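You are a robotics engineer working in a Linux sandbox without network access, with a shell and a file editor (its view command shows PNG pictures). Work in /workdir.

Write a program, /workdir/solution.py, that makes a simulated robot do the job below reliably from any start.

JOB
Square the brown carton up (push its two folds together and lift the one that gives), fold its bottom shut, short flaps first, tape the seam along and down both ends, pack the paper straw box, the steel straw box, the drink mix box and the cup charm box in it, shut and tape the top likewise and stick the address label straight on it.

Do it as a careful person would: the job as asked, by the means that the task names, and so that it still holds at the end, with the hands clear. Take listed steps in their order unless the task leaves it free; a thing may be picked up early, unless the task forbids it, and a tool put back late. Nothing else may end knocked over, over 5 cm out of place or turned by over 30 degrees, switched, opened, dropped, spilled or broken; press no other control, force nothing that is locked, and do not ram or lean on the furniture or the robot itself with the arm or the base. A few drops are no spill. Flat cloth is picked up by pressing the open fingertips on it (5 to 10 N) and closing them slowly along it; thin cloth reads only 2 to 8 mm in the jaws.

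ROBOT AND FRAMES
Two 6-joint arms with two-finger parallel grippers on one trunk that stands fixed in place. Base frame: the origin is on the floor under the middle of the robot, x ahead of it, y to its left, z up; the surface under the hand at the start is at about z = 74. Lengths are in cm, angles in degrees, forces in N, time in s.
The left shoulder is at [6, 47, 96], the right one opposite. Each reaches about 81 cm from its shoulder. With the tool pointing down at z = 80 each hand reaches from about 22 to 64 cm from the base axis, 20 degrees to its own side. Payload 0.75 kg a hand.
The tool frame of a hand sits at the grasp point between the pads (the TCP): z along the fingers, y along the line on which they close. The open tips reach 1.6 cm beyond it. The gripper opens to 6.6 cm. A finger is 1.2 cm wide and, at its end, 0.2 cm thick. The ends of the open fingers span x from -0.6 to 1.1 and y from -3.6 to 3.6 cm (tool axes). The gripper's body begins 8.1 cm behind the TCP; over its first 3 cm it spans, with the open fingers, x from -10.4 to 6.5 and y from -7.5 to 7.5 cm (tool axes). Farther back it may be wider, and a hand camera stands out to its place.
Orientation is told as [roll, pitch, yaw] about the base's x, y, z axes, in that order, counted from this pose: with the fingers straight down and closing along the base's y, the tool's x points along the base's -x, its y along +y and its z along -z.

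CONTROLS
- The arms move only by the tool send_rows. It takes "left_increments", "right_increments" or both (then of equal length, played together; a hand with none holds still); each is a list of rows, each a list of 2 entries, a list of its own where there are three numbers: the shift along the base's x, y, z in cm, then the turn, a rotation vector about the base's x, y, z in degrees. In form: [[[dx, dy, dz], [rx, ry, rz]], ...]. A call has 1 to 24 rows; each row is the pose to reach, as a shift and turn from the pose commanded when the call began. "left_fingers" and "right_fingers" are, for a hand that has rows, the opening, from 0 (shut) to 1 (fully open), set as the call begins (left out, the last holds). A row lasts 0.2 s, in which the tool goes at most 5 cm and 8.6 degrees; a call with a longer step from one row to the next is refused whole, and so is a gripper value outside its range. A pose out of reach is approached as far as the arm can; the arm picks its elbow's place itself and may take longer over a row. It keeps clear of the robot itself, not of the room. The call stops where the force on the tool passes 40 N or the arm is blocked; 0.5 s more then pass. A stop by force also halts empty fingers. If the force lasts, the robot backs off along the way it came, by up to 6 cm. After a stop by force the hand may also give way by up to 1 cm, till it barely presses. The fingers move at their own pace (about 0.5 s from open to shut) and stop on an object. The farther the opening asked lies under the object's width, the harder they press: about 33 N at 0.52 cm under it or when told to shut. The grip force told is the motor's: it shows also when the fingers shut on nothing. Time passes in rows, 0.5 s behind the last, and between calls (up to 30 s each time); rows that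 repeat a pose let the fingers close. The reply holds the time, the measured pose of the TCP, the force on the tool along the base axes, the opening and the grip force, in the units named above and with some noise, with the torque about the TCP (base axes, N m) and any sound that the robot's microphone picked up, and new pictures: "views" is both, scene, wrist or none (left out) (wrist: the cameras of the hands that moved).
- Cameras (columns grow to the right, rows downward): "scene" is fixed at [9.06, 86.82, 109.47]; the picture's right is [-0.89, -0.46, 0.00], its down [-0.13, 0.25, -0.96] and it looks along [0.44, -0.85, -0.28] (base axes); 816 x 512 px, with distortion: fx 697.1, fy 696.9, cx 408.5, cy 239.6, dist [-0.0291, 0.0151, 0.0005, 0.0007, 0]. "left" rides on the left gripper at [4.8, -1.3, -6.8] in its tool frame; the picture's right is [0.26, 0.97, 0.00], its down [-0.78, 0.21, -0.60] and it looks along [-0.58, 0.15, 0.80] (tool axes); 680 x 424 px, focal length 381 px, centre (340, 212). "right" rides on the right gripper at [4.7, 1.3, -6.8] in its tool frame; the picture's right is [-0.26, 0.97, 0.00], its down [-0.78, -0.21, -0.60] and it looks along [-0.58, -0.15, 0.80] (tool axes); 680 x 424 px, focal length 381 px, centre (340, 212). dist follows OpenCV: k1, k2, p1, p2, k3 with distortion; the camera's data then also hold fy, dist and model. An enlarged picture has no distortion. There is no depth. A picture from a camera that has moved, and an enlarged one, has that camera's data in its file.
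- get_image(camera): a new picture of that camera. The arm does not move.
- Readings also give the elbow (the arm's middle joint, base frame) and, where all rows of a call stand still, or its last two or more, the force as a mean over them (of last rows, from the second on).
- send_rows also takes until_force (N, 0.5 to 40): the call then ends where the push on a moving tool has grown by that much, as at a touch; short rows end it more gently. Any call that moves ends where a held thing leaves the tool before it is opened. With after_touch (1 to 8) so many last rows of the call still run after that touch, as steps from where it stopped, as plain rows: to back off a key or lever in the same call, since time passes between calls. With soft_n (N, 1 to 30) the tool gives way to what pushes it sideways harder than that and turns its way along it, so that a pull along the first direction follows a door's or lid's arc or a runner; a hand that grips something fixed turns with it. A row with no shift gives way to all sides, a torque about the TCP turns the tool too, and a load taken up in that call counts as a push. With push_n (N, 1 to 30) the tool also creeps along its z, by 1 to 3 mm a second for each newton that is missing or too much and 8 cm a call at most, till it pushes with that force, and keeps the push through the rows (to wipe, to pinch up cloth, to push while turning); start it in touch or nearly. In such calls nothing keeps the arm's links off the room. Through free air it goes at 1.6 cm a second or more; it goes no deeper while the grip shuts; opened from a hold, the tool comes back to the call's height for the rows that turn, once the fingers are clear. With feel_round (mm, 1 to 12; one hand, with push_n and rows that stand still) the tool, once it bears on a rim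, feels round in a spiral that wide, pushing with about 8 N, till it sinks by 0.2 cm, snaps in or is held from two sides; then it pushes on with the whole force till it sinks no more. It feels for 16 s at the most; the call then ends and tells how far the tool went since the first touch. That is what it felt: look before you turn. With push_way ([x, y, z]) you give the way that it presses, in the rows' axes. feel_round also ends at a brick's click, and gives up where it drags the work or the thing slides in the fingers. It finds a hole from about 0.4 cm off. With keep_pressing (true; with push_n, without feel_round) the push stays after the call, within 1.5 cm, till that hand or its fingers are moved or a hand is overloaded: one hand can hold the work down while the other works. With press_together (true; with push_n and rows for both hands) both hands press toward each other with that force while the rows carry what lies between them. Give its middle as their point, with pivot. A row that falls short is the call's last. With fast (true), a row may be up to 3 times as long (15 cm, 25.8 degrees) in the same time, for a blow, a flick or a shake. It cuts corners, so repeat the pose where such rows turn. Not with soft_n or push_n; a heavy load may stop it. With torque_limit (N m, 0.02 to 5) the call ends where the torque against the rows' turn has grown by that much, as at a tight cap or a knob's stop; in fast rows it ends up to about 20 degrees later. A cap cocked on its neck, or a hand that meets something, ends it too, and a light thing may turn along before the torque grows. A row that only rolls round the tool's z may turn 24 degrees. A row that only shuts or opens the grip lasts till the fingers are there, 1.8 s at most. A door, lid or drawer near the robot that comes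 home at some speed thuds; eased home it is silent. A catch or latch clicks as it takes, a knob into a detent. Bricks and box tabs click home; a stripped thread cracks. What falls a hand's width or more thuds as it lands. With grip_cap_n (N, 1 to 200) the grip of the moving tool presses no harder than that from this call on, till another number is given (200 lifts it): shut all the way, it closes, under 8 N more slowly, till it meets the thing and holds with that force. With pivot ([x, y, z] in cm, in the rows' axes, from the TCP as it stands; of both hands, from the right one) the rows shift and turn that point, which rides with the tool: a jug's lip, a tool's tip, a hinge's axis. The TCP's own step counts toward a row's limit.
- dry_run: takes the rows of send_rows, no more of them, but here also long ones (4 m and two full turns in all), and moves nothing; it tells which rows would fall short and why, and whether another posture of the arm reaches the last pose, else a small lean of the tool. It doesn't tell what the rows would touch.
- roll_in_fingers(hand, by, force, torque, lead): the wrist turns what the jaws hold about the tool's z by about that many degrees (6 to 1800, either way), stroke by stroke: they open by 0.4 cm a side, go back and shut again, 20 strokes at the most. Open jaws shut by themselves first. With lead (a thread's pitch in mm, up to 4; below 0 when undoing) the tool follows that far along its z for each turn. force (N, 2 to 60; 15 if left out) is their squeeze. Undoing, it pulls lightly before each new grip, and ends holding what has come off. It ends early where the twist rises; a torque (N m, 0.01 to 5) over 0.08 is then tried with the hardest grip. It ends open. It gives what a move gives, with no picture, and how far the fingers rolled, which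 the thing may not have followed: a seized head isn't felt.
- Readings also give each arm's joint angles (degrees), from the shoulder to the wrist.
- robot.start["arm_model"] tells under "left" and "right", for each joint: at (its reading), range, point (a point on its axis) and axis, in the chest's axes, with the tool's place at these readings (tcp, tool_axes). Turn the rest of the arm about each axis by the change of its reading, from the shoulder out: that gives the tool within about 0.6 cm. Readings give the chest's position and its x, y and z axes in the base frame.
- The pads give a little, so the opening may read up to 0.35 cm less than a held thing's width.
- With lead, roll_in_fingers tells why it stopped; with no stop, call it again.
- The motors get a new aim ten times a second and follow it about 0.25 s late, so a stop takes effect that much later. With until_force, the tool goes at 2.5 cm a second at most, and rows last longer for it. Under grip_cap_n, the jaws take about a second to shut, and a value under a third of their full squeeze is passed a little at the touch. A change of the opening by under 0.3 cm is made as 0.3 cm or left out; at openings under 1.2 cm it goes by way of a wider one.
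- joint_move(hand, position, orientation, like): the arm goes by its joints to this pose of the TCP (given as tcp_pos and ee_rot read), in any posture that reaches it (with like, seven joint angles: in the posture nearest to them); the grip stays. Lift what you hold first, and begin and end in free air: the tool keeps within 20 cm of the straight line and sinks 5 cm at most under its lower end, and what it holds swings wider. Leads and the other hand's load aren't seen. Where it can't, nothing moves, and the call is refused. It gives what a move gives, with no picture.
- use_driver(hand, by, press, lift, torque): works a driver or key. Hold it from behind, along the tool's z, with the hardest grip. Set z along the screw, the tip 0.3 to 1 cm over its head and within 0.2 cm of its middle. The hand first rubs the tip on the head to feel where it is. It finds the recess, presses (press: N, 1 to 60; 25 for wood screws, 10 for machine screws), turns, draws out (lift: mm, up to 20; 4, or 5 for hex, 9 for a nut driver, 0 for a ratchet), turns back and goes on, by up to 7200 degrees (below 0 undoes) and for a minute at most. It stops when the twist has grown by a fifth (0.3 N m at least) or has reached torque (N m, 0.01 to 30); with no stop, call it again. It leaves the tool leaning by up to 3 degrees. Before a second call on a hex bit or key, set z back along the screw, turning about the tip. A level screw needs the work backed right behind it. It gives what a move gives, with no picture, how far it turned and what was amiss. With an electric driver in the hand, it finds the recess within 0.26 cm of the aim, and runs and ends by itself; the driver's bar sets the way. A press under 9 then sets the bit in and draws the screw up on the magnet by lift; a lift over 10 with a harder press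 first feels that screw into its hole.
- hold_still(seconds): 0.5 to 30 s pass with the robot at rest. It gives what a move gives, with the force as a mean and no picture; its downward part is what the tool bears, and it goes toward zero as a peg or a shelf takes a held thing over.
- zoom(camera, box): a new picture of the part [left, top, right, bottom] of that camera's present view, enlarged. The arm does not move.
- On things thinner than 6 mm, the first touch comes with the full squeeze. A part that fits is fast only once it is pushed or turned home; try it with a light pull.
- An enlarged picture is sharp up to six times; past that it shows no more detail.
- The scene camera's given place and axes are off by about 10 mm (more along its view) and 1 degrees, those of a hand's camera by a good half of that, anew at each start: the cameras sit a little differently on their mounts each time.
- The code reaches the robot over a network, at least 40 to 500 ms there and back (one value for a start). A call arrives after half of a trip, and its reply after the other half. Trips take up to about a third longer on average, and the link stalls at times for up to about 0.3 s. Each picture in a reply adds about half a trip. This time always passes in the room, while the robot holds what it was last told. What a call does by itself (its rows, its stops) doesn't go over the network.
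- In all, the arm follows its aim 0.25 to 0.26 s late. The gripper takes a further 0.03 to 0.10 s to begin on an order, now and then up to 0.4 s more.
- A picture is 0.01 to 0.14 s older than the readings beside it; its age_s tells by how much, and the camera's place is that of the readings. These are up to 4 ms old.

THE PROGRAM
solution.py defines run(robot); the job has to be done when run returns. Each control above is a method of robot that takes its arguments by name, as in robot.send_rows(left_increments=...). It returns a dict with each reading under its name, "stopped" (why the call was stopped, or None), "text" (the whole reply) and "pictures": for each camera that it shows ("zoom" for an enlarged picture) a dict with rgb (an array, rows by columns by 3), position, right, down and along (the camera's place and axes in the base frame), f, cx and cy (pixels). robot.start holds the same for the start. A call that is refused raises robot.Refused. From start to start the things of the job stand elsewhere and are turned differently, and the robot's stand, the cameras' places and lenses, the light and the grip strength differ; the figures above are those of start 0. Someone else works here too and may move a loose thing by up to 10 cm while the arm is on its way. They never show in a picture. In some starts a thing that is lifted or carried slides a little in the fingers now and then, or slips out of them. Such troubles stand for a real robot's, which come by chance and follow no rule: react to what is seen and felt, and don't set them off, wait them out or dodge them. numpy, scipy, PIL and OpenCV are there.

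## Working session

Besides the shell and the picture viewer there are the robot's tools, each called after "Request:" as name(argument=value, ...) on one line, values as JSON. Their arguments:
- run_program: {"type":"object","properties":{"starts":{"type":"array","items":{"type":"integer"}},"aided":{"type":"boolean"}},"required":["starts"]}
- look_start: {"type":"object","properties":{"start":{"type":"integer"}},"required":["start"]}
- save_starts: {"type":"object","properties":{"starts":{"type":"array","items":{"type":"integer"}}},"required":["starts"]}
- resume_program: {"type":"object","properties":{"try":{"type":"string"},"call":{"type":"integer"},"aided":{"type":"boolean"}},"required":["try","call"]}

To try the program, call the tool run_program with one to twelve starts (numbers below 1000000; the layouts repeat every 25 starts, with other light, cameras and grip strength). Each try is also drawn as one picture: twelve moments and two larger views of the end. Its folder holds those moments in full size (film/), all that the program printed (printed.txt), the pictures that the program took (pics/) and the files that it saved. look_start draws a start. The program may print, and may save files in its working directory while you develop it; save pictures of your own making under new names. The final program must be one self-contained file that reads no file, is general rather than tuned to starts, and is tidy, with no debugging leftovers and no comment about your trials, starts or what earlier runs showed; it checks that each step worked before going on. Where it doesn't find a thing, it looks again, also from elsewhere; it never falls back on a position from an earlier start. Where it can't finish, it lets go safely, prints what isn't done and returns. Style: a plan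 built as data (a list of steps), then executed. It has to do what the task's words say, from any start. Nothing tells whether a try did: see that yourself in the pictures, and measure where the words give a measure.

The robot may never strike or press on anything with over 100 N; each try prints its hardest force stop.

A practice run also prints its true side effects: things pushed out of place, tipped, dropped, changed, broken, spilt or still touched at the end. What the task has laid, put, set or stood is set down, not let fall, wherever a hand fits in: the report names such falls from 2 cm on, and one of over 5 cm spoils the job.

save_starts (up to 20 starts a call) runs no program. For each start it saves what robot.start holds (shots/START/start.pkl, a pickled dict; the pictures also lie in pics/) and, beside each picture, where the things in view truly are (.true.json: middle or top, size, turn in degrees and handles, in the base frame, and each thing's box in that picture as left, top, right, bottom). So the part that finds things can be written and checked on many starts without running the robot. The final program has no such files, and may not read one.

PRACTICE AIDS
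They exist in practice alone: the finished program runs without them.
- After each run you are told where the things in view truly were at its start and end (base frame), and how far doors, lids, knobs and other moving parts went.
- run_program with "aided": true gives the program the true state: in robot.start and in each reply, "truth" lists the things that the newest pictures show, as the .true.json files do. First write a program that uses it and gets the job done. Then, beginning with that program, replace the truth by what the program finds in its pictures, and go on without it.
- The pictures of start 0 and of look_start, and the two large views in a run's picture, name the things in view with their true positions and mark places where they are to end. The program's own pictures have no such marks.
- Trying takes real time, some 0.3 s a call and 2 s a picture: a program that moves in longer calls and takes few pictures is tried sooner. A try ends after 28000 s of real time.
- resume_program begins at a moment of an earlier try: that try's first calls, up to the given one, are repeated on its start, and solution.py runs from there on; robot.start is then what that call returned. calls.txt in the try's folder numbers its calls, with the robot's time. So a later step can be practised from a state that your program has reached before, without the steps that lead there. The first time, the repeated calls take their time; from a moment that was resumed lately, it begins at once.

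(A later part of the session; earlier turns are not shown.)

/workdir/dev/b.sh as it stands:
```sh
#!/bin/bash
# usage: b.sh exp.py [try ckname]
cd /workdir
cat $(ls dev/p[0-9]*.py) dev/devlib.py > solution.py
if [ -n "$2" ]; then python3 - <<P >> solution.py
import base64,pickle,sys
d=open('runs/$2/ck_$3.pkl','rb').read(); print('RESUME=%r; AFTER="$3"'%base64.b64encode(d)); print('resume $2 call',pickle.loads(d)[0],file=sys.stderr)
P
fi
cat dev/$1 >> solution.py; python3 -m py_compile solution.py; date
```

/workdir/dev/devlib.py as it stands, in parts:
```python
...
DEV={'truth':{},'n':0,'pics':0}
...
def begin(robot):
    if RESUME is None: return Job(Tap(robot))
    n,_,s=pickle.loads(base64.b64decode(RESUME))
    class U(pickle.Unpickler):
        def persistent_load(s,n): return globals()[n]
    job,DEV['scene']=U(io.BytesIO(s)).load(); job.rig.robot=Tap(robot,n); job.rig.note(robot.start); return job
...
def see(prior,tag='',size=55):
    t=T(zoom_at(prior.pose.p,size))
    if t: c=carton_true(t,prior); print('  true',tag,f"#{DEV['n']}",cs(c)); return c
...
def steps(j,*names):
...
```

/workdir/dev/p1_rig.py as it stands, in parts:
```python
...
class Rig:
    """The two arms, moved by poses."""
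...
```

```bash
cd /workdir; for f in e9 e13 e14 e15; do echo "#### $f"; cat dev/$f.py; done; cat dev/devlib_old.py | tail -90; grep -h "true\|wall\|o=" runs/028*/printed.txt | tail -8; grep -h "true\|wall\|o=" runs/032*/printed.txt | tail -8
```

```text
#### e9
def run(robot):
    b=begin(robot); c=b.carton
    Fb=c.flap('back','bottom'); ex=c.pose.r[:,0]; out=Fb.r[:,2]
    goal=Pose([39,-6,TABLE+11.8],np.column_stack([Y,X,-Z]))
    along=-out*cosd(45)-ex*sind(45)
    g=Pose(Fb.p+out*6+ex*1,aim(along,-out)); hold=c.pose.inv()@g
    b.swing(left=g-along*7+8*Z,right=at_tip(vec(38,-28,100),lean(Y,30)),gaps=dict(left=4.5)); b.move(left=g-along*6,rest=1); b.settle('left'); st(b,'pre'); print(b.left.read_joints)
    b.move(left=g,step=2,rest=1,views='wrist'); b.grip(left=0); st(b,'pinch'); see(b,'pinch')
    a=c.pose+8*Z; end=goal+2.5*Z
    way=sweep('left',hold,a,end,b.left.joints)
    for w in way[::3]: print(inverse('left',w).round(),cs(c.moved(w@hold.inv()))[:70])
    b.move(left=[a@hold]+way,step=2,spin=8); st(b,'rolled'); print(b.left.read_joints); see(b,'rolled',prior=c.moved(end))
    b.move(left=(goal-.5*Z)@hold,step=1,rest=1); st(b,'down'); see(b,'down')
    b.grip(left=4); b.move(left=b.left.goal@Pose([0,0,-6])); c=see(b,'free')
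    ck(b,'stand')
    def push(h,w,a,r=5):
        F=c.flap(w,'bottom',a); inward=c.wall(w).r[:,1]
        return at_tip(F@vec(0,-.9,r),lean(inward,40))
    b.swing(left=push('left','left',0)+vec(0,4,6),right=push('right','right',0)+vec(0,-4,6),gaps=dict(left=3,right=3))
    b.move(left=push('left','left',-15),right=push('right','right',-15))
    for lo,top in ((0,90),(30,115),(50,140)):
        b.move(right=[push('right','right',a) for a in range(lo,top+1,5)],step=1.5,rest=2); st(b,top,['right']); see(b,f'at {top}',45)
        b.move(right=[push('right','right',a) for a in range(top,top-71,-10)],step=2,rest=2); see(b,'back',45)
#### e13
def run(robot):
    b=begin(robot); c=b.carton; ey=c.pose.r[:,1]
    def push(w,a,r=5):
        F=c.flap(w,'bottom',a); inward=c.wall(w).r[:,1]
        return at_tip(F@vec(0,-.3,r)+1.3*ey,lean(inward,np.interp(a,[0,90,130],[38,32,22]),-ey))
    both=lambda aa,**k:{h:[push(h,a,**k) for a in aa] for h in HANDS}
    b.move(left=b.left.goal+6*Z)
    b.swing(left=push('left',-30)+vec(0,2,6),right=push('right',-30)+vec(0,-2,6),gaps=dict(left=0,right=0))
    b.move(**both([-20]),rest=1); b.settle(*HANDS)
    for lo,top in ((0,100),(110,130),(140,150)):
        b.move(**both(range(lo,top+1,10)),step=1.5,rest=2); st(b,top); see(b,f'at {top}',45)
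    b.note(b.robot.hold_still(seconds=5)); see(b,'held',45)
    b.move(**both(range(150,59,-10)),step=2)
    b.move(left=b.left.goal+vec(0,4,8),right=b.right.goal+vec(0,-4,8)); c=see(b,'rest',45)
    ck(b,'short')
    ex=c.pose.r[:,0]
    def pushl(h,a,r=5):
        w='front' if h=='left' else 'back'; s=1 if h=='left' else -1
        F=c.flap(w,'bottom',a); inward=c.wall(w).r[:,1]
        tw=unit(-s*ex+inward*(.3 if h=='left' else 0))
        return at_tip(F@vec(0,-.7+.4*sind(a),r),lean(tw,45))
    bl=lambda aa:{h:[pushl(h,a) for a in aa] for h in HANDS}
    for h in HANDS: print(h,[inverse(h,pushl(h,a)).round() for a in (-30,90)])
    b.swing(left=pushl('left',-35)+7*Z,right=pushl('right',-35)+7*Z,gaps=dict(left=0,right=0))
    b.move(**bl([-30]),rest=1); b.settle(*HANDS); st(b,'pre'); see(b,'pre')
    for lo,top in ((-10,30),(40,70),(80,100)):
        b.move(**bl(range(lo,top+1,10)),step=1.5,rest=1); st(b,top); see(b,f'at {top}',45)
    b.note(b.robot.hold_still(seconds=5))
    b.move(**bl(range(100,19,-10)),step=2); b.move(left=b.left.goal+vec(0,8,8),right=b.right.goal+vec(0,-8,8)); see(b,'rest',45)
    ck(b,'long')
#### e14
def run(robot):
    b=begin(robot); c=b.carton; ex,ey,_=c.pose.r.T
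    def pinch(a,back=0,r=4.6):
        F=c.flap('front','bottom',a); out=F.r[:,2]
        along=unit(-ex-.15*out)
        return Pose(F.p+out*r+ex*9.8-along*back,aim(along,out))
    mid=c.pose@vec(0,2.3,-4.62)
    wedge=lambda D: at_tip(mid-D*Z,aim(-Z,-ey))
    print([inverse('left',pinch(a)).round() for a in (0,40,80)],inverse('right',wedge(2)).round())
    b.swing(left=pinch(0,6),right=wedge(-9),gaps=dict(left=3,right=6.6)); b.settle(*HANDS); st(b,'pre')
    b.move(left=pinch(0),step=2,rest=1); b.grip(left=0); st(b,'pinch'); see(b,'pinch',45)
    b.move(right=wedge(1.5),step=1.5,rest=1); st(b,'wedge'); see(b,'wedge',45)
    b.move(left=[pinch(a) for a in range(5,51,5)],rest=1); st(b,'50'); see(b,'50',45)
    b.move(right=wedge(-9),step=2); see(b,'out',45)
    b.move(left=[pinch(a) for a in range(55,76,5)],rest=1); st(b,'75'); see(b,'75',45)
    def pull(a,r=5):
        F=c.flap('back','bottom',a)
        return at_tip(F@vec(0,-.7+.4*sind(a),r),lean(ex,40))
    b.swing(right=pull(-35)+7*Z,gaps=dict(right=0)); b.move(right=pull(-30))
    for lo,top in ((-10,40),(50,100)):
        b.move(right=[pull(a) for a in range(lo,top+1,10)],step=1.5,rest=1); st(b,top); see(b,f'at {top}',45)
    b.grip(left=2); b.move(left=pinch(65,5),step=2); see(b,'let go',45)
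    b.move(right=[pull(a) for a in range(100,39,-10)]+[pull(40)+vec(0,-6,6)],step=2); see(b,'rest',45)
    ck(b,'long')
#### e15
def run(robot):
    b=begin(robot); c=b.carton; ex,ey,_=c.pose.r.T
    def pinch(h,a,back=0,r=4.6):
        s=1 if h=='left' else -1
        F=c.flap('front' if s>0 else 'back','bottom',a); out=F.r[:,2]
        along=unit(-s*ex-.25*out)
        return Pose(F.p+out*r+s*ex*9.8-along*back,aim(along,-out))
    mid=c.pose@vec(0,2.3,-4.62)
    wedge=lambda D: at_tip(mid-D*Z,aim(-Z,-ey))
    for h in HANDS: print(ik(h,[pinch(h,a) for a in (0,40,80)]))
    b.swing(left=[pinch('left',0,6),pinch('left',40),pinch('left',80)],right=wedge(-9),gaps=dict(left=3.5,right=6.6)); b.settle(*HANDS)
    b.move(left=pinch('left',0),step=2,rest=1); b.grip(left=0)
    b.move(right=wedge(1.5),step=1.5,rest=1)
    b.move(left=[pinch('left',a) for a in range(5,51,5)],rest=1)
    b.move(right=wedge(-9),step=2)
    b.move(left=[pinch('left',a) for a in range(55,76,5)],rest=1); see(b,'75',45)
    b.swing(right=[pinch('right',0,8)+4*Z,pinch('right',40),pinch('right',80)],gaps=dict(right=3.5)); b.move(right=pinch('right',0,5),rest=1); b.settle('right')
    b.move(right=pinch('right',0),step=2,rest=1); b.grip(right=0); st(b,'pinch')
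    b.move(right=[pinch('right',a) for a in range(5,79,5)],rest=12); st(b,'75'); see(b,'75',45)
    b.move(**{h:[pinch(h,a) for a in range(70,44,-5)] for h in HANDS}); b.grip(left=3,right=3)
    b.move(**{h:pinch(h,45,6) for h in HANDS},step=2); b.move(left=b.left.goal+vec(0,5,10),right=b.right.goal+vec(0,-5,10)); c=see(b,'rest',45)
    ck(b,'long')
    take_gun(b)
    ck(b,'gun')
    def holder(head,z,ln=50,y=-5):
        return at_tip(c.pose@vec(y,0,-4.98-z),lean(-ex*sind(head)+ey*cosd(head),ln))
    b.swing(left=[holder(90,8),holder(35,0)],gaps=dict(left=6.6)); b.settle('left')
    b.move(left=holder(90,-.3),step=1.5,rest=1); st(b,'held',['left']); see(b,'held',45)
    b.move(left=[holder(hd,-.5) for hd in (70,50,35)],rest=1); st(b,'turned',['left']); c=see(b,'turned',45)
    ck(b,'held')
    for lam in (0,10,20): print(ik('right',gun_at(c.pose@vec(10.86+1.25,0,-.5),-ex,lam)@b.hold))
        if 'brown carton' in t: r.append(c.wall('front').p-t['brown carton']['centre'])
        for w in WALLS:
            if f'{w} wall' in t: r.append(c.wall(w).p-t[f'{w} wall']['centre'])
            for e in ENDS:
                d=t.get(f'{w} {e} flap')
                if d: F=c.flap(w,e); r+=[F.p-d['pivot'],F@vec(0,0,3.5)-d['centre']]
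        return np.concatenate(r)
    s=optimize.least_squares(f,np.zeros(6)); c=mk(s.x); c.err=np.abs(s.fun).max(); return c
def cs(c):
    return f"p={c.pose.p.round(1)} ex={c.pose.r[:,0].round(2)} ez={c.pose.r[:,2].round(2)} open={c.opening:.0f} bot(f,l,b,r)={[round(c.flaps[w,'bottom']) for w in WALLS]} top={[round(c.flaps[w,'top']) for w in WALLS]} err={getattr(c,'err',0):.1f}"
def see(b,tag='',size=55,prior=None):
    prior=prior or b.carton
    o=zoom_at(b,prior.pose.p,size); b.carton=carton_true(o,prior); print(tag,f'#{b.robot.n}',cs(b.carton)); return b.carton
def lean(toward,a,cam=None):
    return aim(-Z*cosd(a)+toward*sind(a),-toward if cam is None else cam)
def carry(b,goal,roll,gam=34,lift=5,sq=1.0,dz=0):
    c=b.carton; P=c.pose; ex=P.r[:,0]*np.sign(P.r[1,0]); hold={}
    for h,s in (('left',1),('right',-1)):
        off=turn(ex,-roll/2)@Z; n=s*ex
        axes=aim(-n*cosd(gam)-off*sind(gam),off)
        hold[h]=lambda d,n=n,axes=axes: P.inv()@at_tip(P.p+n*(10.86+d)+dz*Z,axes)
    at=lambda Q,d,up=0:{h:Q@hold[h](d)+up*Z for h in HANDS}
    for h in HANDS: print(h,inverse(h,at(P,0)[h]).round(),inverse(h,at(goal,0)[h]).round())
    b.swing(**at(P,5,12),gaps=dict(left=6,right=6)); b.move(**at(P,2.5),rest=1); b.settle(*HANDS)
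    b.move(**at(P,-sq),step=1,rest=2); st(b,'held'); see(b,'held')
    top=max(P.p[2],goal.p[2])+lift
    way=[P+(top-P.p[2])*Z]; end=goal+(top-goal.p[2])*Z
    way+=[way[0].toward(end,k/12) for k in range(1,13)]
    b.move(**{h:[at(Q,-sq)[h] for Q in way] for h in HANDS},step=2,spin=8); st(b,'rolled'); see(b,'rolled',prior=c.moved(end))
    b.move(**at(goal-.3*Z,-sq),step=1,rest=1); st(b,'down'); see(b,'down')
    b.move(**at(goal,3),step=1.5); b.move(**at(goal,6,14)); return see(b,'free')
def sweep(hand,hold,P0,P1,near=None,n=16):
    a=inverse(hand,P0@hold,near); e=inverse(hand,P1@hold,EASY_POSTURE); out=[]; c=hold.inv().p
    for k in range(1,n+1):
        q=a+(e-a)*k/n; want=P0.p+(P1.p-P0.p)*k/n
        q[:3]=optimize.least_squares(lambda x: forward(hand,np.r_[x,q[3:]])@c-want,q[:3]).x
        out.append(forward(hand,q))
    return out
def take_gun(b,gx=-9.5):
    t=dict(centre=[50.9,-44.6,76.9],yaw=-2); G=level(t['centre'],t['yaw'])
    hold=Pose([gx,-1.83,-0.3],aim(-Z,-X))
    g=(G@hold); g=g.turned(turn(Z,3.5),g.p)
    b.swing(right=g+14*Z); b.move(right=g+5*Z,rest=1,gaps=dict(right=5)); b.settle('right')
    b.move(right=g,step=2,rest=1); b.grip(right=0); st(b,'shut',['right'])
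    b.hold=G.inv()@b.right.pose
    nose=G@vec(14.5,-5,-2.9)
    way=[Pose(g.turned(turn(G.r[:,1],a),nose).p,g.r) for a in (15,30,45,55)]
    b.move(right=way,step=1.5,rest=1)
    top=Pose(way[-1].p+12*Z-8*X,g.r)
    b.move(right=top,step=2,rest=3); b.right.load=(vec(0,0,10),4.9); b.hold=Pose([gx,-1.83,0],turn(Y,-70)@aim(-Z,-X)); rehold(b,'up')
    b.move(right=top.turned(turn(Y,-40),top.p),spin=4,rest=3); rehold(b,'pitch')
def ik(h,p): return best_posture(h,p if isinstance(p,list) else [p])
def gsee(b,tag,P,size=30):
    o=zoom_at(b,P,size); g=gun_true(o,b.right.pose@b.hold.inv(),b.right.pose.r[:,1]); b.carton=c=carton_true(o,b.carton)
    a=b.right; r=(a.pose@b.hold.inv())@ROLLER_
    print(tag,f'#{b.robot.n} e={(a.pose.p-a.goal.p).round(1)} F={a.force.round(0)} tq={a.torque} g={a.gap} lam={None if g is None else round(atand(g.r[2,1],-g.r[2,0]))} roller est',(c.pose.inv()@r).round(1),'true',None if g is None else (c.pose.inv()@(g@ROLLER_)).round(1),cs(c)[:28],'f',[round(c.flaps[w,e]) for e in ENDS for w in LONG])
    new=[k for k in T(o) if k not in getattr(b,'names',set())]; b.names=getattr(b,'names',set())|set(T(o))
    return o
LOG=[]
def logging(b):
    old=Rig.play
    def play(s,*a,**k):
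        r=old(s,*a,**k)
        if not r:
            for h,m in s.arms.items(): LOG.append((h,inverse(h,m.sent,m.read_joints),m.read_joints.copy(),m.force.copy(),m.torque.copy()))
            pickle.dump(LOG,open('log.pkl','wb'))
        return r
    Rig.play=play
def rolling(b,G,force):
    """tool goal for actual gun pose G with the roller pressing with force"""
    tool=G@b.hold; gz=G.r[:,2]
    tq=(np.cross(G@ROLLER_-tool.p,-force)+np.cross(G@vec(3.1,0,0)-tool.p,-4.9*Z))@gz/100
    flex=np.sign(tq)*np.interp(abs(tq),[.3,.8,1.5],[0,5.5,6.3])
    return Push(tool.turned(turn(gz,-flex),tool.p),force,b.hold.inv()@ROLLER_)
def put_gun(b):
    G=level([50.9,-44.6,76.9],-2); nose=G@vec(14.5,-5,-2.9)
    def tilted(a): return G.turned(turn(G.r[:,1],a),nose)
    first=tilted(45)@b.hold; last=G@Pose(b.hold.p*vec(1,1,0)-.3*Z,aim(-Z,-X))
    way=[Pose((tilted(a)@b.hold).p*1,first.toward(last,1-a/45).r) for a in (45,35,25,15,7)]+[last]
    b.move(right=[first+6*Z],spin=5,rest=1); b.move(right=first,step=1.5,rest=1); rehold(b,'nose')
    b.right.load=None
    b.move(right=way,step=1.2,spin=4,rest=2); st(b,'laid',['right']); rehold(b,'laid')
    b.grip(right=5); b.move(right=last+14*Z); print(gst(zoom_at(b,G.p,40)))
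def overlay(view,camera,blocks,text=''):
    im=cv2.resize(view.rgb,None,fx=2,fy=2); im[cv2.resize(view.clear,None,fx=2,fy=2)<.5]//=2
    m=view.edge_matches(blocks,camera,3)
    if len(m[0]):
        for p,t,s in zip(camera.project(block_points(blocks,m[0],m[1])),m[4],m[5]):
            cv2.circle(im,(int(2*p[0]+1),int(2*p[1]+1)),3,(255,0,0) if t<.2 else (0,255,0) if s else (0,255,255),-1)
    cv2.putText(im,text,(6,34),0,1.1,(255,255,0),2); return im
```

```bash
cd /workdir; for f in e22 e23 e24; do echo "#### $f"; cat dev/$f.py; done; cat dev/clash.py
```

```text
#### e22
def run(robot):
    b=begin(robot); c=b.carton; ex,ey,_=c.pose.r.T
    take_gun(b,-7.7); assert b.hold.r[2,2]>-.1
    def G(x,z,lam,y=0): return gun_at(c.pose@vec(x,y,-z),-ex,lam)@b.hold
    W=10.86+1.25; TOP=4.98+1.25
    def holder(z,ln=33,y=6.5): return at_tip(c.pose@vec(y,0,-4.98-z),lean(-ex,ln))
    g=gun_at(vec(38,-32,92),unit(vec(-.4,-1,0)),15)@b.hold; print(ik('right',g))
    b.move(right=[b.right.goal+vec(-4,0,6),g],spin=5,rest=1); rehold(b,'show')
    b.swing(left=[holder(8),holder(0)],gaps=dict(left=6.6)); b.settle('left')
    b.move(left=[holder(.3),Push(holder(.3),-12*Z)],step=1.5,rest=1); st(b,'held',['left']); c=see(b,'held',45); ex,ey,_=c.pose.r.T
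    look=c.pose@vec(-3,0,-6)
    b.move(right=[G(-15,TOP+6,35),G(-1,TOP+3,25)],spin=5,rest=1); b.settle('right'); rehold(b,'near')
    b.move(right=G(0,TOP+1.5,25),rest=1); b.settle('right'); gsee(b,'near',look)
    R=b.hold.inv()@ROLLER_
    b.move(right=[G(0,TOP,25),Push(G(0,TOP-.5,25),-8*Z,R)],step=.5,rest=1); gsee(b,'press',look)
    b.move(right=Push(G(-8,TOP-.5,25),-8*Z,R),step=.5,rest=1); gsee(b,'rolled',look)
    b.move(right=[G(-8,TOP+1.5,25),G(-13,TOP+10,40),G(-25,TOP+8,50)],step=1.5,rest=1)
    b.move(left=[holder(.3),holder(5)],step=1.5,rest=1); c=see(b,'off',45)
    push=lambda y,up=0: at_tip(vec(38.5,y,84+up),lean(-Y,42))
    y0=c.pose.p[1]+10.86
    b.move(left=[push(y0+4,12),push(y0+2)],rest=2); b.settle('left')
    b.move(left=push(-18+10.86),step=1,rest=2); c=see(b,'pushed',45); ex,ey,_=c.pose.r.T
    b.move(left=[push(-18+14),push(-18+14,14)],rest=2,gaps=dict(left=0))
    d=-ex*sind(25)+ey*cosd(25)
    holder=lambda z: at_tip(c.pose@vec(5,-5.5,-4.98-z),lean(d,47)@turn(Z,30))
    b.swing(left=[holder(5),holder(0)]); b.settle('left')
    b.move(left=[holder(.7),Push(holder(.7),-16*Z)],step=1,rest=1); st(b,'held',['left'])
    b.move(right=[G(-5,TOP+4,40),G(W+1,TOP+1.5,20),G(W+2,1,12)],step=2,spin=4,rest=1); b.settle('right'); rehold(b,'near')
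    b.move(right=G(W+1,1,10),rest=1); b.settle('right'); gsee(b,'near',c.pose@vec(8,0,-5),30)
    ck(b,'wall')
    g=G(W,1,10)
    for phi in (0,3,6,9,12):
        p=Push(g.turned(turn(g.r[:,1]*0+(g@b.hold.inv()).r[:,2],-phi),g.p),-ex*phi/3,R); print(ik('right',p),c.pose.inv()@(p@R))
        b.move(right=p,step=.5,spin=1.5,rest=1); gsee(b,phi,c.pose@vec(8,0,-5),30)
#### e23
def run(robot):
    b=begin(robot); c=b.carton; ex,ey,_=c.pose.r.T
    top=c.pose@vec(0,0,-4.98)
    def at(x,z,psi,lam,F,off=0):
        n=ex*cosd(psi)+Z*sind(psi)
        return rolling(b,gun_at(top+x*ex+z*Z+(1.25+off)*n,-ex,lam),-F*n)
    def go(*w):
        g=at(*w); b.move(right=g,step=.6,spin=2,rest=1)
        o=zoom_at(b,c.pose@vec(w[0],0,-8),40); t=gun_true(o,b.right.pose@b.hold.inv(),b.right.pose.r[:,1]); r=c.pose.inv()@(t@ROLLER_)
        print(w,'m%.0f'%ik('right',g)[1],'true',r.round(1),'lam %.0f'%atand(t.r[2,1],-t.r[2,0]),'tilt %.1f'%(57*t.r[2,2]),'steer %.1f'%(57*t.r[:,2]@ex),'tq',b.right.torque[0],carton_true(o,c).pose.p.round(1))
    E=10.86
    b.move(left=Push(b.left.goal,-23*Z),rest=1)
    go(E,-4.3,0,10,0,1); rehold(b); go(E,-4.3,0,10,0,.5)
    for w in [(E,-4.3,0,9,6),(E,-2.3,0,10,6),(E,-.7,0,12,6),(E,0,45,15,5),(10,0,90,18,7),(7,0,90,22,7),(4,0,90,25,7),(4,0,90,25,0,.5)]: go(*w)
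    rehold(b)
    for w in [(4,0,90,25,0,.5),(4,0,90,25,7),(0,0,90,30,7),(-3,0,90,35,7),(-3,0,90,35,0,.5)]: go(*w)
    rehold(b)
    for w in [(-3,0,90,35,0,.5),(-3,0,90,35,7),(-7,0,90,40,7),(-10,0,90,40,7),(-10,0,90,40,0,1),(-E,0,135,55,0,1.5),(-E,-1.8,180,62,0,1)]: go(*w)
    for w in [(-E,-1.5,180,62,6),(-E,-3.5,180,62,6),(-E,-5.5,180,62,6),(-E,-5.5,180,62,0,1)]: go(*w)
    ck(b,'down')
    for k in range(3,12,2):
        b.move(right=at(-E,-5.5+k*.7,180,50,0,1+k*.7),step=1,rest=1); print(k)
        if 'snap' in b.reply['text']: break
    b.move(right=at(-E,8,180,40,0,10),step=2)
    b.move(left=[b.left.goal+0*Z,b.left.goal+vec(-3,12,8)],step=2,rest=1); see(b,'end',35)
    ck(b,'taped')
#### e24
def run(robot):
    b=begin(robot); c=b.carton
    put_gun(b); ck(b,'gunback')
    P=c.pose; ex=P.r[:,0]
    goal=Pose([40,-6,TABLE+5.1],np.column_stack([Y,-X,Z]))
    def hand(h,Q,roll,d,F=0):
        s=1 if h=='left' else -1
        tilt=np.interp(roll,[0,60,120,180],[15,15,0,-28])
        n=s*Q.r[:,0]; up=Q.r[:,2]*-1
        axes=aim(-n*cosd(tilt)-up*sind(tilt),CAM*up)
        return Push(at_tip(Q@vec(s*(10.86+d),0,0.5),axes),-n*F)
    def path(sense):
        out=[]
        for k in range(13):
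            r=15*k; out.append((Pose((P.p*(1-k/12)+goal.p*k/12)*vec(1,1,0)+Z*92,turn(Z,(wrap(90-atand(ex[1],ex[0])))*k/12)@turn(ex,sense*r)@P.r),r))
        return out
    best=None
    for CAM in (1,-1):
        for sense in (1,-1):
            m=[ik(h,[hand(h,Q,r,0) for Q,r in path(sense)]) for h in HANDS]
            print(CAM,sense,m,[min(abs(ik(h,hand(h,Q,r,0))[0][4]) for Q,r in path(sense)) for h in HANDS])
            if best is None or min(m[0][1],m[1][1])>best[0]: best=(min(m[0][1],m[1][1]),CAM,sense)
    _,CAM,sense=best; W=path(sense)
    both=lambda Q,r,d,F=0:{h:hand(h,Q,r,d,F) for h in HANDS}
    b.swing(**{h:[hand(h,P,0,4)+14*Z]+[hand(h,Q,r,0) for Q,r in W] for h in HANDS},gaps=dict(left=6.6,right=6.6))
    b.move(**both(P,0,2),rest=1); b.settle(*HANDS)
    b.move(**both(P,0,0),step=1); b.move(**both(P,0,0,10),rest=2); st(b,'held'); see(b,'held')
    b.move(**both(W[0][0],0,0,10),step=1.5,rest=1); st(b,'up'); see(b,'up',prior=c.moved(W[0][0]))
    for part in (W[1:7],W[7:]):
        b.move(**{h:[hand(h,Q,r,0,10) for Q,r in part] for h in HANDS},spin=6,rest=1); st(b,'rolled'); see(b,'rolled',prior=c.moved(part[-1][0]))
    b.move(**both(goal-.3*Z,180,0,10),step=1.2,rest=1); st(b,'down'); see(b,'down',prior=c.moved(goal))
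    b.move(**both(goal,180,0),rest=1); b.move(**both(goal,180,4),step=1.5); b.move(**both(goal+16*Z,180,6)); see(b,'free')
    ck(b,'over')
import glob
for f in sorted(glob.glob('/workdir/dev/p[0-9]*.py'))+['/workdir/dev/devlib.py']: exec(open(f).read())
np.set_printoptions(precision=1, suppress=True, linewidth=200)
_g=np.array([[a,b,c] for a in np.linspace(-1,1,7) for b in np.linspace(-1,1,7) for c in np.linspace(-1,1,7) if sum(abs(v)==1 for v in (a,b,c))>=2])
class Box:
    def __init__(s,name,pose,lo,hi):
        lo,hi=np.array(lo,float),np.array(hi,float); s.name=name; s.P=pose@Pose((lo+hi)/2); s.h=np.abs(hi-lo)/2; s.pts=s.P@(_g*s.h); s.I=s.P.inv()
    def sdf(s,p):
        q=np.abs(s.I@p)-s.h; return np.linalg.norm(np.maximum(q,0),axis=1)+np.minimum(q.max(1),0)
def dist(a,b): return min(a.sdf(b.pts).min(),b.sdf(a.pts).min())
def seg(name,a,b,r):
    z=unit(b-a); R=aim(z,Z if abs(z[2])<.9 else X); return Box(name,Pose(a,R),[-r,-r,0],[r,r,np.linalg.norm(b-a)])
def hand_boxes(h,P,gap=0,arm=True):
    n=h[0]+'.'; B=[]; sy=-1 if h=='left' else 1
    for s in (1,-1):
        for z0,z1,x0,x1,t in ((1.6,.6,-.6,.7,.45),(.6,-.9,-1.4,1.1,.9),(-.9,-2.6,-2.4,1.6,1.5),(-2.6,-8.1,-3.6,2.2,2.3)):
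            B.append(Box(n+('tip' if z0>1 else 'finger'),P,[x0,s*gap/2,z1],[x1,s*(gap/2+t),z0]))
    B+=[Box(n+'cam',P,[3.8,sy*1.3-1,-8.2],[6.2,sy*1.3+1,-6.2]),Box(n+'rail',P,[-3,-7.5,-11],[3,7.5,-8.1]),Box(n+'d405',P,[-10.8,-2.2,-14.5],[-6.3,2.2,-10]),
        Box(n+'palm',P,[-3.6,-3.6,-17],[3.6,3.6,-11])]
    if arm:
        q=ik(h,P)[0]*MIRROR[h]; el=SHOULDER[h]+turn(Z,q[0])@turn(Y,q[1])@UPPER_ARM; w=P@vec(0,0,-19.97)
        B+=[Box(n+'wrist',P,[-4,-4,-24],[4,4,-17]),seg(n+'fore',el,w,3.8),seg(n+'upper',SHOULDER[h],el,4)]
    return B
def gun_boxes(G):
    B=[Box('g.handle',G,[-15.35,-2.93,-1.6],[-3.35,-.73,1.6]),Box('g.roller',G,[13,-6.1,-2.4],[15.2,-3.9,2.8]),Box('g.blade',G,[12.2,-3,-2.4],[12.8,-2.1,2.8])]
    for a in (0,30,60): B.append(Box('g.roll',G@Pose([3.15,.75,0],turn(Z,a)),[-5.3,-1.5,-2.4],[5.3,1.5,2.6])); B.append(Box('g.roll',G@Pose([3.15,.75,0],turn(Z,a+90)),[-5.3,-1.5,-2.4],[5.3,1.5,2.6]))
    return B
def carton_boxes(c):
    B=[]
    for w in WALLS:
        L=(LENGTH if w in LONG else WIDTH)/2
        B.append(Box('c.'+w,c.wall(w),[-L,-.18,-4.8],[L,.18,4.8]))
        for e in ENDS: B.append(Box(f'c.{w}.{e}',c.flap(w,e),[-L,-.18,0],[L,.18,7]))
    return B
TABLEBOX=[Box('table',Pose(),[20,-80,60],[90,80,74])]
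def clash(A,B,lim=2.5,skip=()):
    out={}
    for a in A:
        for b in B:
            if np.linalg.norm(a.P.p-b.P.p)-np.linalg.norm(a.h)-np.linalg.norm(b.h)>lim or any(k in a.name or k in b.name for k in skip): continue
            d=dist(a,b)
            if d<lim: out[a.name,b.name]=min(d,out.get((a.name,b.name),9))
    return ' '.join(f'{a}/{b}:{d:.1f}' for (a,b),d in sorted(out.items(),key=lambda t:t[1])[:5])
def span(h,P): return np.linalg.norm(P@vec(0,0,-19.97)-SHOULDER[h])
```

```bash
cd /workdir; ls runs | tr '\n' ' ' | cut -c1-1500; for r in 028 029 030 032 035; do echo "## $r"; grep -h "open=" runs/$r*/printed.txt | cut -c1-170 | tail -12; done
```

```text
002_start1 004_start0 005_start0 006_start0 007_start0 008_start0 009_start0 010_start3 010_start31 010_start57 011_start0 012_start0 013_start0 014_start3 015_start0 016_start0 017_start0 018_start0 019_start0 020_start0 021_start0 022_start0 022_start37 023_start0 024_start0 025_start0 026_start0 027_start0 028_start0 029_start0 030_start0 031_start0 032_start0 033_start0 034_start0 035_start0 036_start0 037_start0 038_start0 039_start0 040_start0 041_start0 042_start0 043_start0 044_start0 045_start0 046_start0 047_start0 048_start0 049_start0 050_start0 051_start0 052_start0 052_start2 053_start0 054_start1 054_start15 054_start4 055_start0 055_start20 056_start0 057_start20 057_start6 058_start20 059_start20 060_start20 061_start20 062_start20 063_start6 063_start9 064_start0 065_start6 065_start9 066_start6 067_start6 068_start6 069_start6 070_start6 071_start6 072_start6 073_start6 
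## 028
[ 50.  19.  90.  33.  17. -74.] p=[41.6 -3.  88.7] ex=[-0.07  0.99 -0.09] ez=[ 0.51 -0.04 -0.86] open=
[ 46.  30.  71.  34.  39. -65.] p=[40.3 -4.5 88.5] ex=[-0.06  1.   -0.05] ez=[ 0.24 -0.03 -0.97] open=
[ 44.  45.  44.  36.  61. -55.] p=[39.  -6.  88.3] ex=[-0.  1. -0.] ez=[ 0.  0. -1.] open=86 bot(f,l,b
rolled #51 p=[39.4 -5.9 88.2] ex=[ 0.01  1.   -0.  ] ez=[ 0.04 -0.   -1.  ] open=86 bot(f,l,b,r)=[0, 1, -1, 0] top=[0, 0, -1, -1] err=0.1
down #53 p=[39.3 -6.1 85.9] ex=[ 0.  1. -0.] ez=[-0. -0. -1.] open=85 bot(f,l,b,r)=[0, 1, 1, 0] top=[0, 0, -1, -1] err=0.1
free #56 p=[39.3 -6.1 85.9] ex=[0. 1. 0.] ez=[-0.  0. -1.] open=85 bot(f,l,b,r)=[0, 1, 1, 0] top=[0, 0, -1, -1] err=0.1
at 90 #60 p=[43.8 -3.  85.9] ex=[-0.45  0.89  0.  ] ez=[ 0.  0. -1.] open=58 bot(f,l,b,r)=[0, 3, 1, 3] top=[0, 0, -1, -1] err=0.1
back #62 p=[43.9 -3.6 85.9] ex=[-0.45  0.89  0.  ] ez=[-0.  0. -1.] open=64 bot(f,l,b,r)=[0, 1, 1, 2] top=[0, 0, -1, -1] err=0.1
at 115 #64 p=[44.  -3.  85.9] ex=[-0.51  0.86 -0.  ] ez=[ 0.  0. -1.] open=59 bot(f,l,b,r)=[0, 2, 1, 2] top=[-1, 0, -1, -1] err=0.1
back #66 p=[43.7 -3.3 85.9] ex=[-0.49  0.87  0.  ] ez=[-0.  0. -1.] open=63 bot(f,l,b,r)=[0, 2, 1, 2] top=[-1, 0, -1, -1] err=0.1
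at 140 #68 p=[43.8 -3.1 85.9] ex=[-0.52  0.85 -0.  ] ez=[ 0.  0. -1.] open=62 bot(f,l,b,r)=[0, 2, 1, 2] top=[-1, 0, -1, -1] err=0.1
back #70 p=[44.2 -3.1 85.9] ex=[-0.55  0.84 -0.  ] ez=[ 0. -0. -1.] open=63 bot(f,l,b,r)=[0, 2, 1, 1] top=[-1, 0, -1, -1] err=0.1
## 029
pre #63 p=[39.7 -6.  85.9] ex=[0. 1. 0.] ez=[-0.  0. -1.] open=86 bot(f,l,b,r)=[0, 1, 1, 0] top=[0, 0, -1, -1] err=0.1
at 60 #65 p=[39.7 -6.1 85.9] ex=[0. 1. 0.] ez=[ 0.  0. -1.] open=85 bot(f,l,b,r)=[-1, 48, -1, 47] top=[0, 0, -1, -1] err=0.1
back #67 p=[39.  -6.2 85.9] ex=[-0.02  1.    0.  ] ez=[-0.  0. -1.] open=84 bot(f,l,b,r)=[-1, 23, -1, 22] top=[0, 0, -1, -1] err=0.1
at 90 #69 p=[39.4 -6.3 85.9] ex=[-0.02  1.   -0.  ] ez=[ 0. -0. -1.] open=87 bot(f,l,b,r)=[-2, 73, -2, 75] top=[0, 0, -1, -1] err=0.1
back #71 p=[39.2 -6.2 85.9] ex=[-0.03  1.    0.  ] ez=[-0.  0. -1.] open=86 bot(f,l,b,r)=[-2, 37, -2, 38] top=[0, 0, -1, -1] err=0.1
at 115 #73 p=[39.2 -6.3 85.9] ex=[-0.02  1.   -0.  ] ez=[ 0. -0. -1.] open=87 bot(f,l,b,r)=[-2, 98, -2, 96] top=[0, 0, -1, -1] err=0.1
back #75 p=[39.3 -6.3 85.9] ex=[-0.02  1.   -0.  ] ez=[ 0. -0. -1.] open=87 bot(f,l,b,r)=[-2, 52, -2, 50] top=[0, 0, -1, -1] err=0.1
at 140 #77 p=[39.1 -6.4 85.9] ex=[-0.02  1.   -0.  ] ez=[-0. -0. -1.] open=87 bot(f,l,b,r)=[-1, 113, -1, 106] top=[0, 0, -1, -1] err=0.1
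back #79 p=[39.4 -6.3 85.9] ex=[-0.02  1.    0.  ] ez=[ 0.  0. -1.] open=87 bot(f,l,b,r)=[-1, 68, -1, 62] top=[0, 0, -1, -1] err=0.1
## 030
at 100 #63 p=[39.5 -6.3 85.9] ex=[ 0.  1. -0.] ez=[ 0. -0. -1.] open=87 bot(f,l,b,r)=[-2, 86, -2, 86] top=[0, 0, -1, -1] err=0.1
over #66 p=[38.6 -6.1 86.1] ex=[ 0.04  1.   -0.02] ez=[-0.   -0.02 -1.  ] open=87 bot(f,l,b,r)=[-2, 113, 1, 43] top=[0, 0, 0, -1] err=0.1
over #69 p=[38.5 -4.8 86.4] ex=[0.01 1.   0.05] ez=[ 0.    0.05 -1.  ] open=87 bot(f,l,b,r)=[-2, 60, 0, 126] top=[2, 0, -1, -1] err=0.1
rest #72 p=[38.5 -4.6 85.9] ex=[0.02 1.   0.  ] ez=[-0.  0. -1.] open=87 bot(f,l,b,r)=[-2, 60, 1, 78] top=[2, 0, 0, -1] err=0.1
pre #79 p=[38.5 -4.6 85.9] ex=[ 0.01  1.   -0.  ] ez=[-0. -0. -1.] open=87 bot(f,l,b,r)=[-2, 60, 1, 78] top=[1, 0, 0, -1] err=0.1
at 30 #81 p=[38.3 -5.5 85.9] ex=[0.11 0.99 0.  ] ez=[ 0.  0. -1.] open=89 bot(f,l,b,r)=[5, 60, 7, 71] top=[2, 0, 0, -1] err=0.1
at 70 #83 p=[38.6 -6.2 85.9] ex=[ 0.16  0.99 -0.  ] ez=[ 0. -0. -1.] open=89 bot(f,l,b,r)=[5, 60, 7, 71] top=[2, 0, 0, -1] err=0.1
at 100 #85 p=[39.6 -6.3 85.9] ex=[0.16 0.99 0.  ] ez=[-0.  0. -1.] open=89 bot(f,l,b,r)=[5, 60, 7, 71] top=[-6, 0, 7, -1] err=0.1
rest #88 p=[37.8 -3.8 85.9] ex=[ 0.38  0.93 -0.  ] ez=[-0.  0. -1.] open=88 bot(f,l,b,r)=[1, 60, 1, 69] top=[2, 0, 0, -1] err=0.1
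## 032
at 100 #62 p=[39.5 -6.3 85.9] ex=[-0.01  1.    0.  ] ez=[ 0.  0. -1.] open=87 bot(f,l,b,r)=[-2, 89, -2, 87] top=[0, 0, -1, -1] err=0.1
at 130 #64 p=[39.3 -6.3 85.9] ex=[-0.01  1.   -0.  ] ez=[ 0. -0. -1.] open=87 bot(f,l,b,r)=[-2, 121, -2, 116] top=[0, 0, -1, -1] err=0.1
at 150 #66 p=[39.1 -6.2 85.9] ex=[-0.01  1.    0.  ] ez=[ 0.  0. -1.] open=87 bot(f,l,b,r)=[-2, 133, -2, 132] top=[0, 0, -1, -1] err=0.1
held #68 p=[39.1 -6.2 85.9] ex=[-0.01  1.    0.  ] ez=[ 0.  0. -1.] open=87 bot(f,l,b,r)=[-2, 133, -2, 132] top=[0, 0, -1, -1] err=0.1
rest #71 p=[39.4 -6.1 85.9] ex=[-0.01  1.   -0.  ] ez=[-0. -0. -1.] open=87 bot(f,l,b,r)=[-2, 79, -2, 78] top=[0, 0, 1, -1] err=0.1
pre #74 p=[39.4 -6.1 85.9] ex=[-0.01  1.   -0.  ] ez=[-0. -0. -1.] open=87 bot(f,l,b,r)=[-2, 79, -2, 78] top=[1, 0, 1, -1] err=0.1
at 30 #76 p=[39.5 -6.8 85.9] ex=[0.12 0.99 0.  ] ez=[ 0.  0. -1.] open=90 bot(f,l,b,r)=[12, 79, 13, 78] top=[1, 0, 1, -1] err=0.1
at 70 #78 p=[39.6 -7.3 85.9] ex=[0.15 0.99 0.  ] ez=[-0.  0. -1.] open=90 bot(f,l,b,r)=[15, 80, 17, 79] top=[2, 0, 1, -1] err=0.1
at 100 #80 p=[40.6 -7.5 85.8] ex=[0.15 0.99 0.  ] ez=[-0.  0. -1.] open=90 bot(f,l,b,r)=[16, 80, 18, 79] top=[-7, 0, 9, -1] err=0.1
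rest #84 p=[38.6  3.7 93.8] ex=[0.04 1.   0.03] ez=[-0.24  0.04 -0.97] open=88 bot(f,l,b,r)=[3, 83, 33, 88] top=[-1, 0, 9, -1] err=0.1
## 035
75 #81 p=[39.5 -6.1 85.9] ex=[-0.  1. -0.] ez=[-0.01 -0.   -1.  ] open=87 bot(f,l,b,r)=[72, 89, -1, 88] top=[1, 0, 1, -1] err=0.1
75 #90 p=[40.5 -5.8 85.9] ex=[-0.02  1.   -0.  ] ez=[-0. -0. -1.] open=87 bot(f,l,b,r)=[73, 89, 73, 89] top=[1, 0, 1, -1] err=0.1
rest #95 p=[40.3 -5.7 85.9] ex=[-0.04  1.   -0.  ] ez=[-0. -0. -1.] open=87 bot(f,l,b,r)=[42, 88, 40, 88] top=[1, 0, 1, -1] err=0.1
held #112 p=[40.3 -5.7 85.9] ex=[-0.04  1.    0.  ] ez=[-0.  0. -1.] open=87 bot(f,l,b,r)=[74, 89, 68, 89] top=[1, 0, 2, -1] err=0.1
turned #114 p=[40.  -5.6 85.9] ex=[-0.04  1.   -0.  ] ez=[ 0. -0. -1.] open=88 bot(f,l,b,r)=[81, 89, 79, 89] top=[3, 0, 2, -1] err=0.1
```

```bash
cd /workdir; cat >> dev/devlib.py <<'E'
def trace(j,chunk=99,size=55,extra=None):
    old=getattr(Rig,'_play',Rig.play); Rig._play=old; state={'c':j.carton}
    if not chunk: Rig.play=old; return
    def play(s,paths,gaps=None,**k):
        n=max(map(len,paths.values())); fr=sys._getframe(2); name=fr.f_code.co_name
        if name in('travel','settle','flip_wrist'): return old(s,paths,gaps,**k)
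        for a in range(0,n,chunk):
            r=old(s,{h:p[a:a+chunk] for h,p in paths.items()},gaps,**k)
            if extra: extra(f'L{fr.f_lineno}')
            else: state['c']=see(state['c'],f'{name[:5]}{fr.f_lineno}',size) or state['c']
            if r: return r
    Rig.play=play
E
cat > dev/e31.py <<'E'
def run(robot):
    j=begin(robot); DEV['quiet']=.55; trace(j,7)
    steps(j,'square_carton','stand_carton')
E
dev/b.sh e31.py 073_start6 square_carton
```

```text
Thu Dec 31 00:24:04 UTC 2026resume 073_start6 call 112
```

Request:
resume_program(try="073_start6", call=112, aided=true)

```text
start 6: the program ran to its end; ended at 265 s after 31 calls; force stops 0; side effects: none; picture: runs/074_start6/film.png
truly, at the start (base frame, cm): brown carton middle [46.4, 9.2, 74.2], turned -80.0 degrees; paper straw box middle [45.8, 50.0, 76.0], turned -7.0 degrees; brown carton inside top [42.3, 8.4, 81.3], turned -80.0 degrees; steel straw box middle [44.9, 42.8, 75.6], turned -7.0 degrees; drink mix box middle [49.2, 34.8, 76.2], turned -7.0 degrees; cup charm box middle [38.9, 36.1, 75.9], turned -7.0 degrees; address label middle [54.4, -22.0, 81.5], turned -90.0 degrees; red tape gun middle [44.9, -39.5, 76.9], turned 5.0 degrees; white goods tray middle [44.9, 42.7, 74.6], turned -97.0 degrees; brown carton left bottom flap middle [37.9, 11.2, 74.8], turned to 0.0 degrees (shut 90.0, open 0.0); brown carton left wall middle [45.8, 12.6, 74.8], turned to 2.0 degrees (shut 90.0, open 0.0); brown carton front bottom flap middle [38.2, 7.7, 74.2], turned to 0.0 degrees (shut 90.0, open 0.0); brown carton left top flap middle [53.7, 14.0, 74.8], turned to 0.0 degrees (shut 90.0, open 0.0); brown carton front top flap middle [54.7, 10.6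, 74.2], turned to 0.0 degrees (shut 90.0, open 0.0)
truly, at the end (base frame, cm): brown carton middle [32.2, -1.5, 85.9], turned -90.0 degrees; paper straw box middle [45.8, 50.0, 76.0], turned -7.0 degrees; brown carton inside top [39.4, -1.5, 90.1], turned -90.0 degrees; steel straw box middle [44.9, 42.8, 75.6], turned -7.0 degrees; drink mix box middle [49.2, 34.8, 76.2], turned -7.0 degrees; cup charm box middle [38.9, 36.1, 75.9], turned -7.0 degrees; address label middle [54.4, -22.0, 81.5], turned -90.0 degrees; brown carton left bottom flap middle [39.2, 7.1, 93.9], turned to 0.4 degrees (shut 90.0, open 0.0); brown carton front bottom flap middle [32.3, -1.5, 94.3], turned to 0.0 degrees (shut 90.0, open 0.0); brown carton right bottom flap middle [39.1, -14.3, 93.9], turned to -0.1 degrees (shut 90.0, open 0.0); brown carton left wall middle [39.2, 7.1, 85.9], turned to 72.5 degrees (shut 90.0, open 0.0); brown carton right wall middle [39.1, -14.3, 85.9], turned to 72.5 degrees (shut 90.0, open 0.0); brown carton back bottom flap middle [46.0, -5.7, 94.3], turned to 0.2 degrees (shut 90.0, open 0.0); brown carton back wall middle [46.0, -5.7, 85.9], turned to 107.5 degrees (shut 90.0, open 0.0); brown carton left top flap middle [39.2, 7.1, 77.9], turned to 0.0 degrees (shut 90.0, open 0.0); brown carton right top flap middle [39.1, -14.3, 77.9], turned to 0.0 degrees (shut 90.0, open 0.0)
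truly, parts that move: brown carton left bottom flap turns from 90 (shut) to 0 (open) degrees: 0 at the start, 0 to 0.4 on the way, 0.4 at the end; brown carton left wall turns from 90 (shut) to 0 (open) degrees: 2 at the start, 2 to 87.7 on the way, 72.5 at the end; brown carton front bottom flap turns from 90 (shut) to 0 (open) degrees: 0 at the start, 0 to 0 on the way, 0 at the end; brown carton left top flap turns from 90 (shut) to 0 (open) degrees: 0 at the start, 0 to 0 on the way, 0 at the end; brown carton front top flap turns from 90 (shut) to 0 (open) degrees: 0 at the start, 0 to 0 on the way, 0 at the end; brown carton back bottom flap turns from 90 (shut) to 0 (open) degrees: 0.4 at the start, -6.9 to 0.9 on the way, 0.2 at the end; brown carton right bottom flap turns from 90 (shut) to 0 (open) degrees: -0.1 at the start, -0.1 to -0.1 on the way, -0.1 at the end; brown carton back wall turns from 90 (shut) to 0 (open) degrees: 149.8 at the start, 45 to 149.8 on the way, 107.5 at the end
== stand_carton
  true grip394 #119 p=[48.2 13.4 81.4] yaw=91 ez=-0.00 o=87 
  true stand1098 #123 p=[48.2 13.4 81.4] yaw=91 ez=-0.00 o=87 
  true stand1100 #125 p=[48.2 13.4 81.4] yaw=91 ez=-0.00 o=87 
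  true grip394 #127 p=[48.3 13.5 81.4] yaw=91 ez=-0.00 o=88 
  true stand1106 #129 p=[46.4 10.  88.9] yaw=91 ez=-0.31 o=88 
  true stand1106 #131 p=[44.1  3.5 88.3] yaw=94 ez=-0.77 o=77 b=0,0,-7,0
  true stand1106 #133 p=[39.1 -3.3 87.8] yaw=90 ez=-1.00 o=73 
  true stand1107 #135 p=[39.1 -3.6 85.9] yaw=90 ez=-1.00 o=72 
  true grip394 #137 p=[39.1 -3.6 85.9] yaw=90 ez=-1.00 o=72 
  true stand1109 #139 p=[39.1 -3.6 85.9] yaw=90 ez=-1.00 o=72 
carton #143 sup=0.74 p=[39.4 -3.4 85.8] yaw=89 ez=-1.00 o=76  ERR=[ 0.3  0.2 -0.1][ 0.  0. -1.] o3
```

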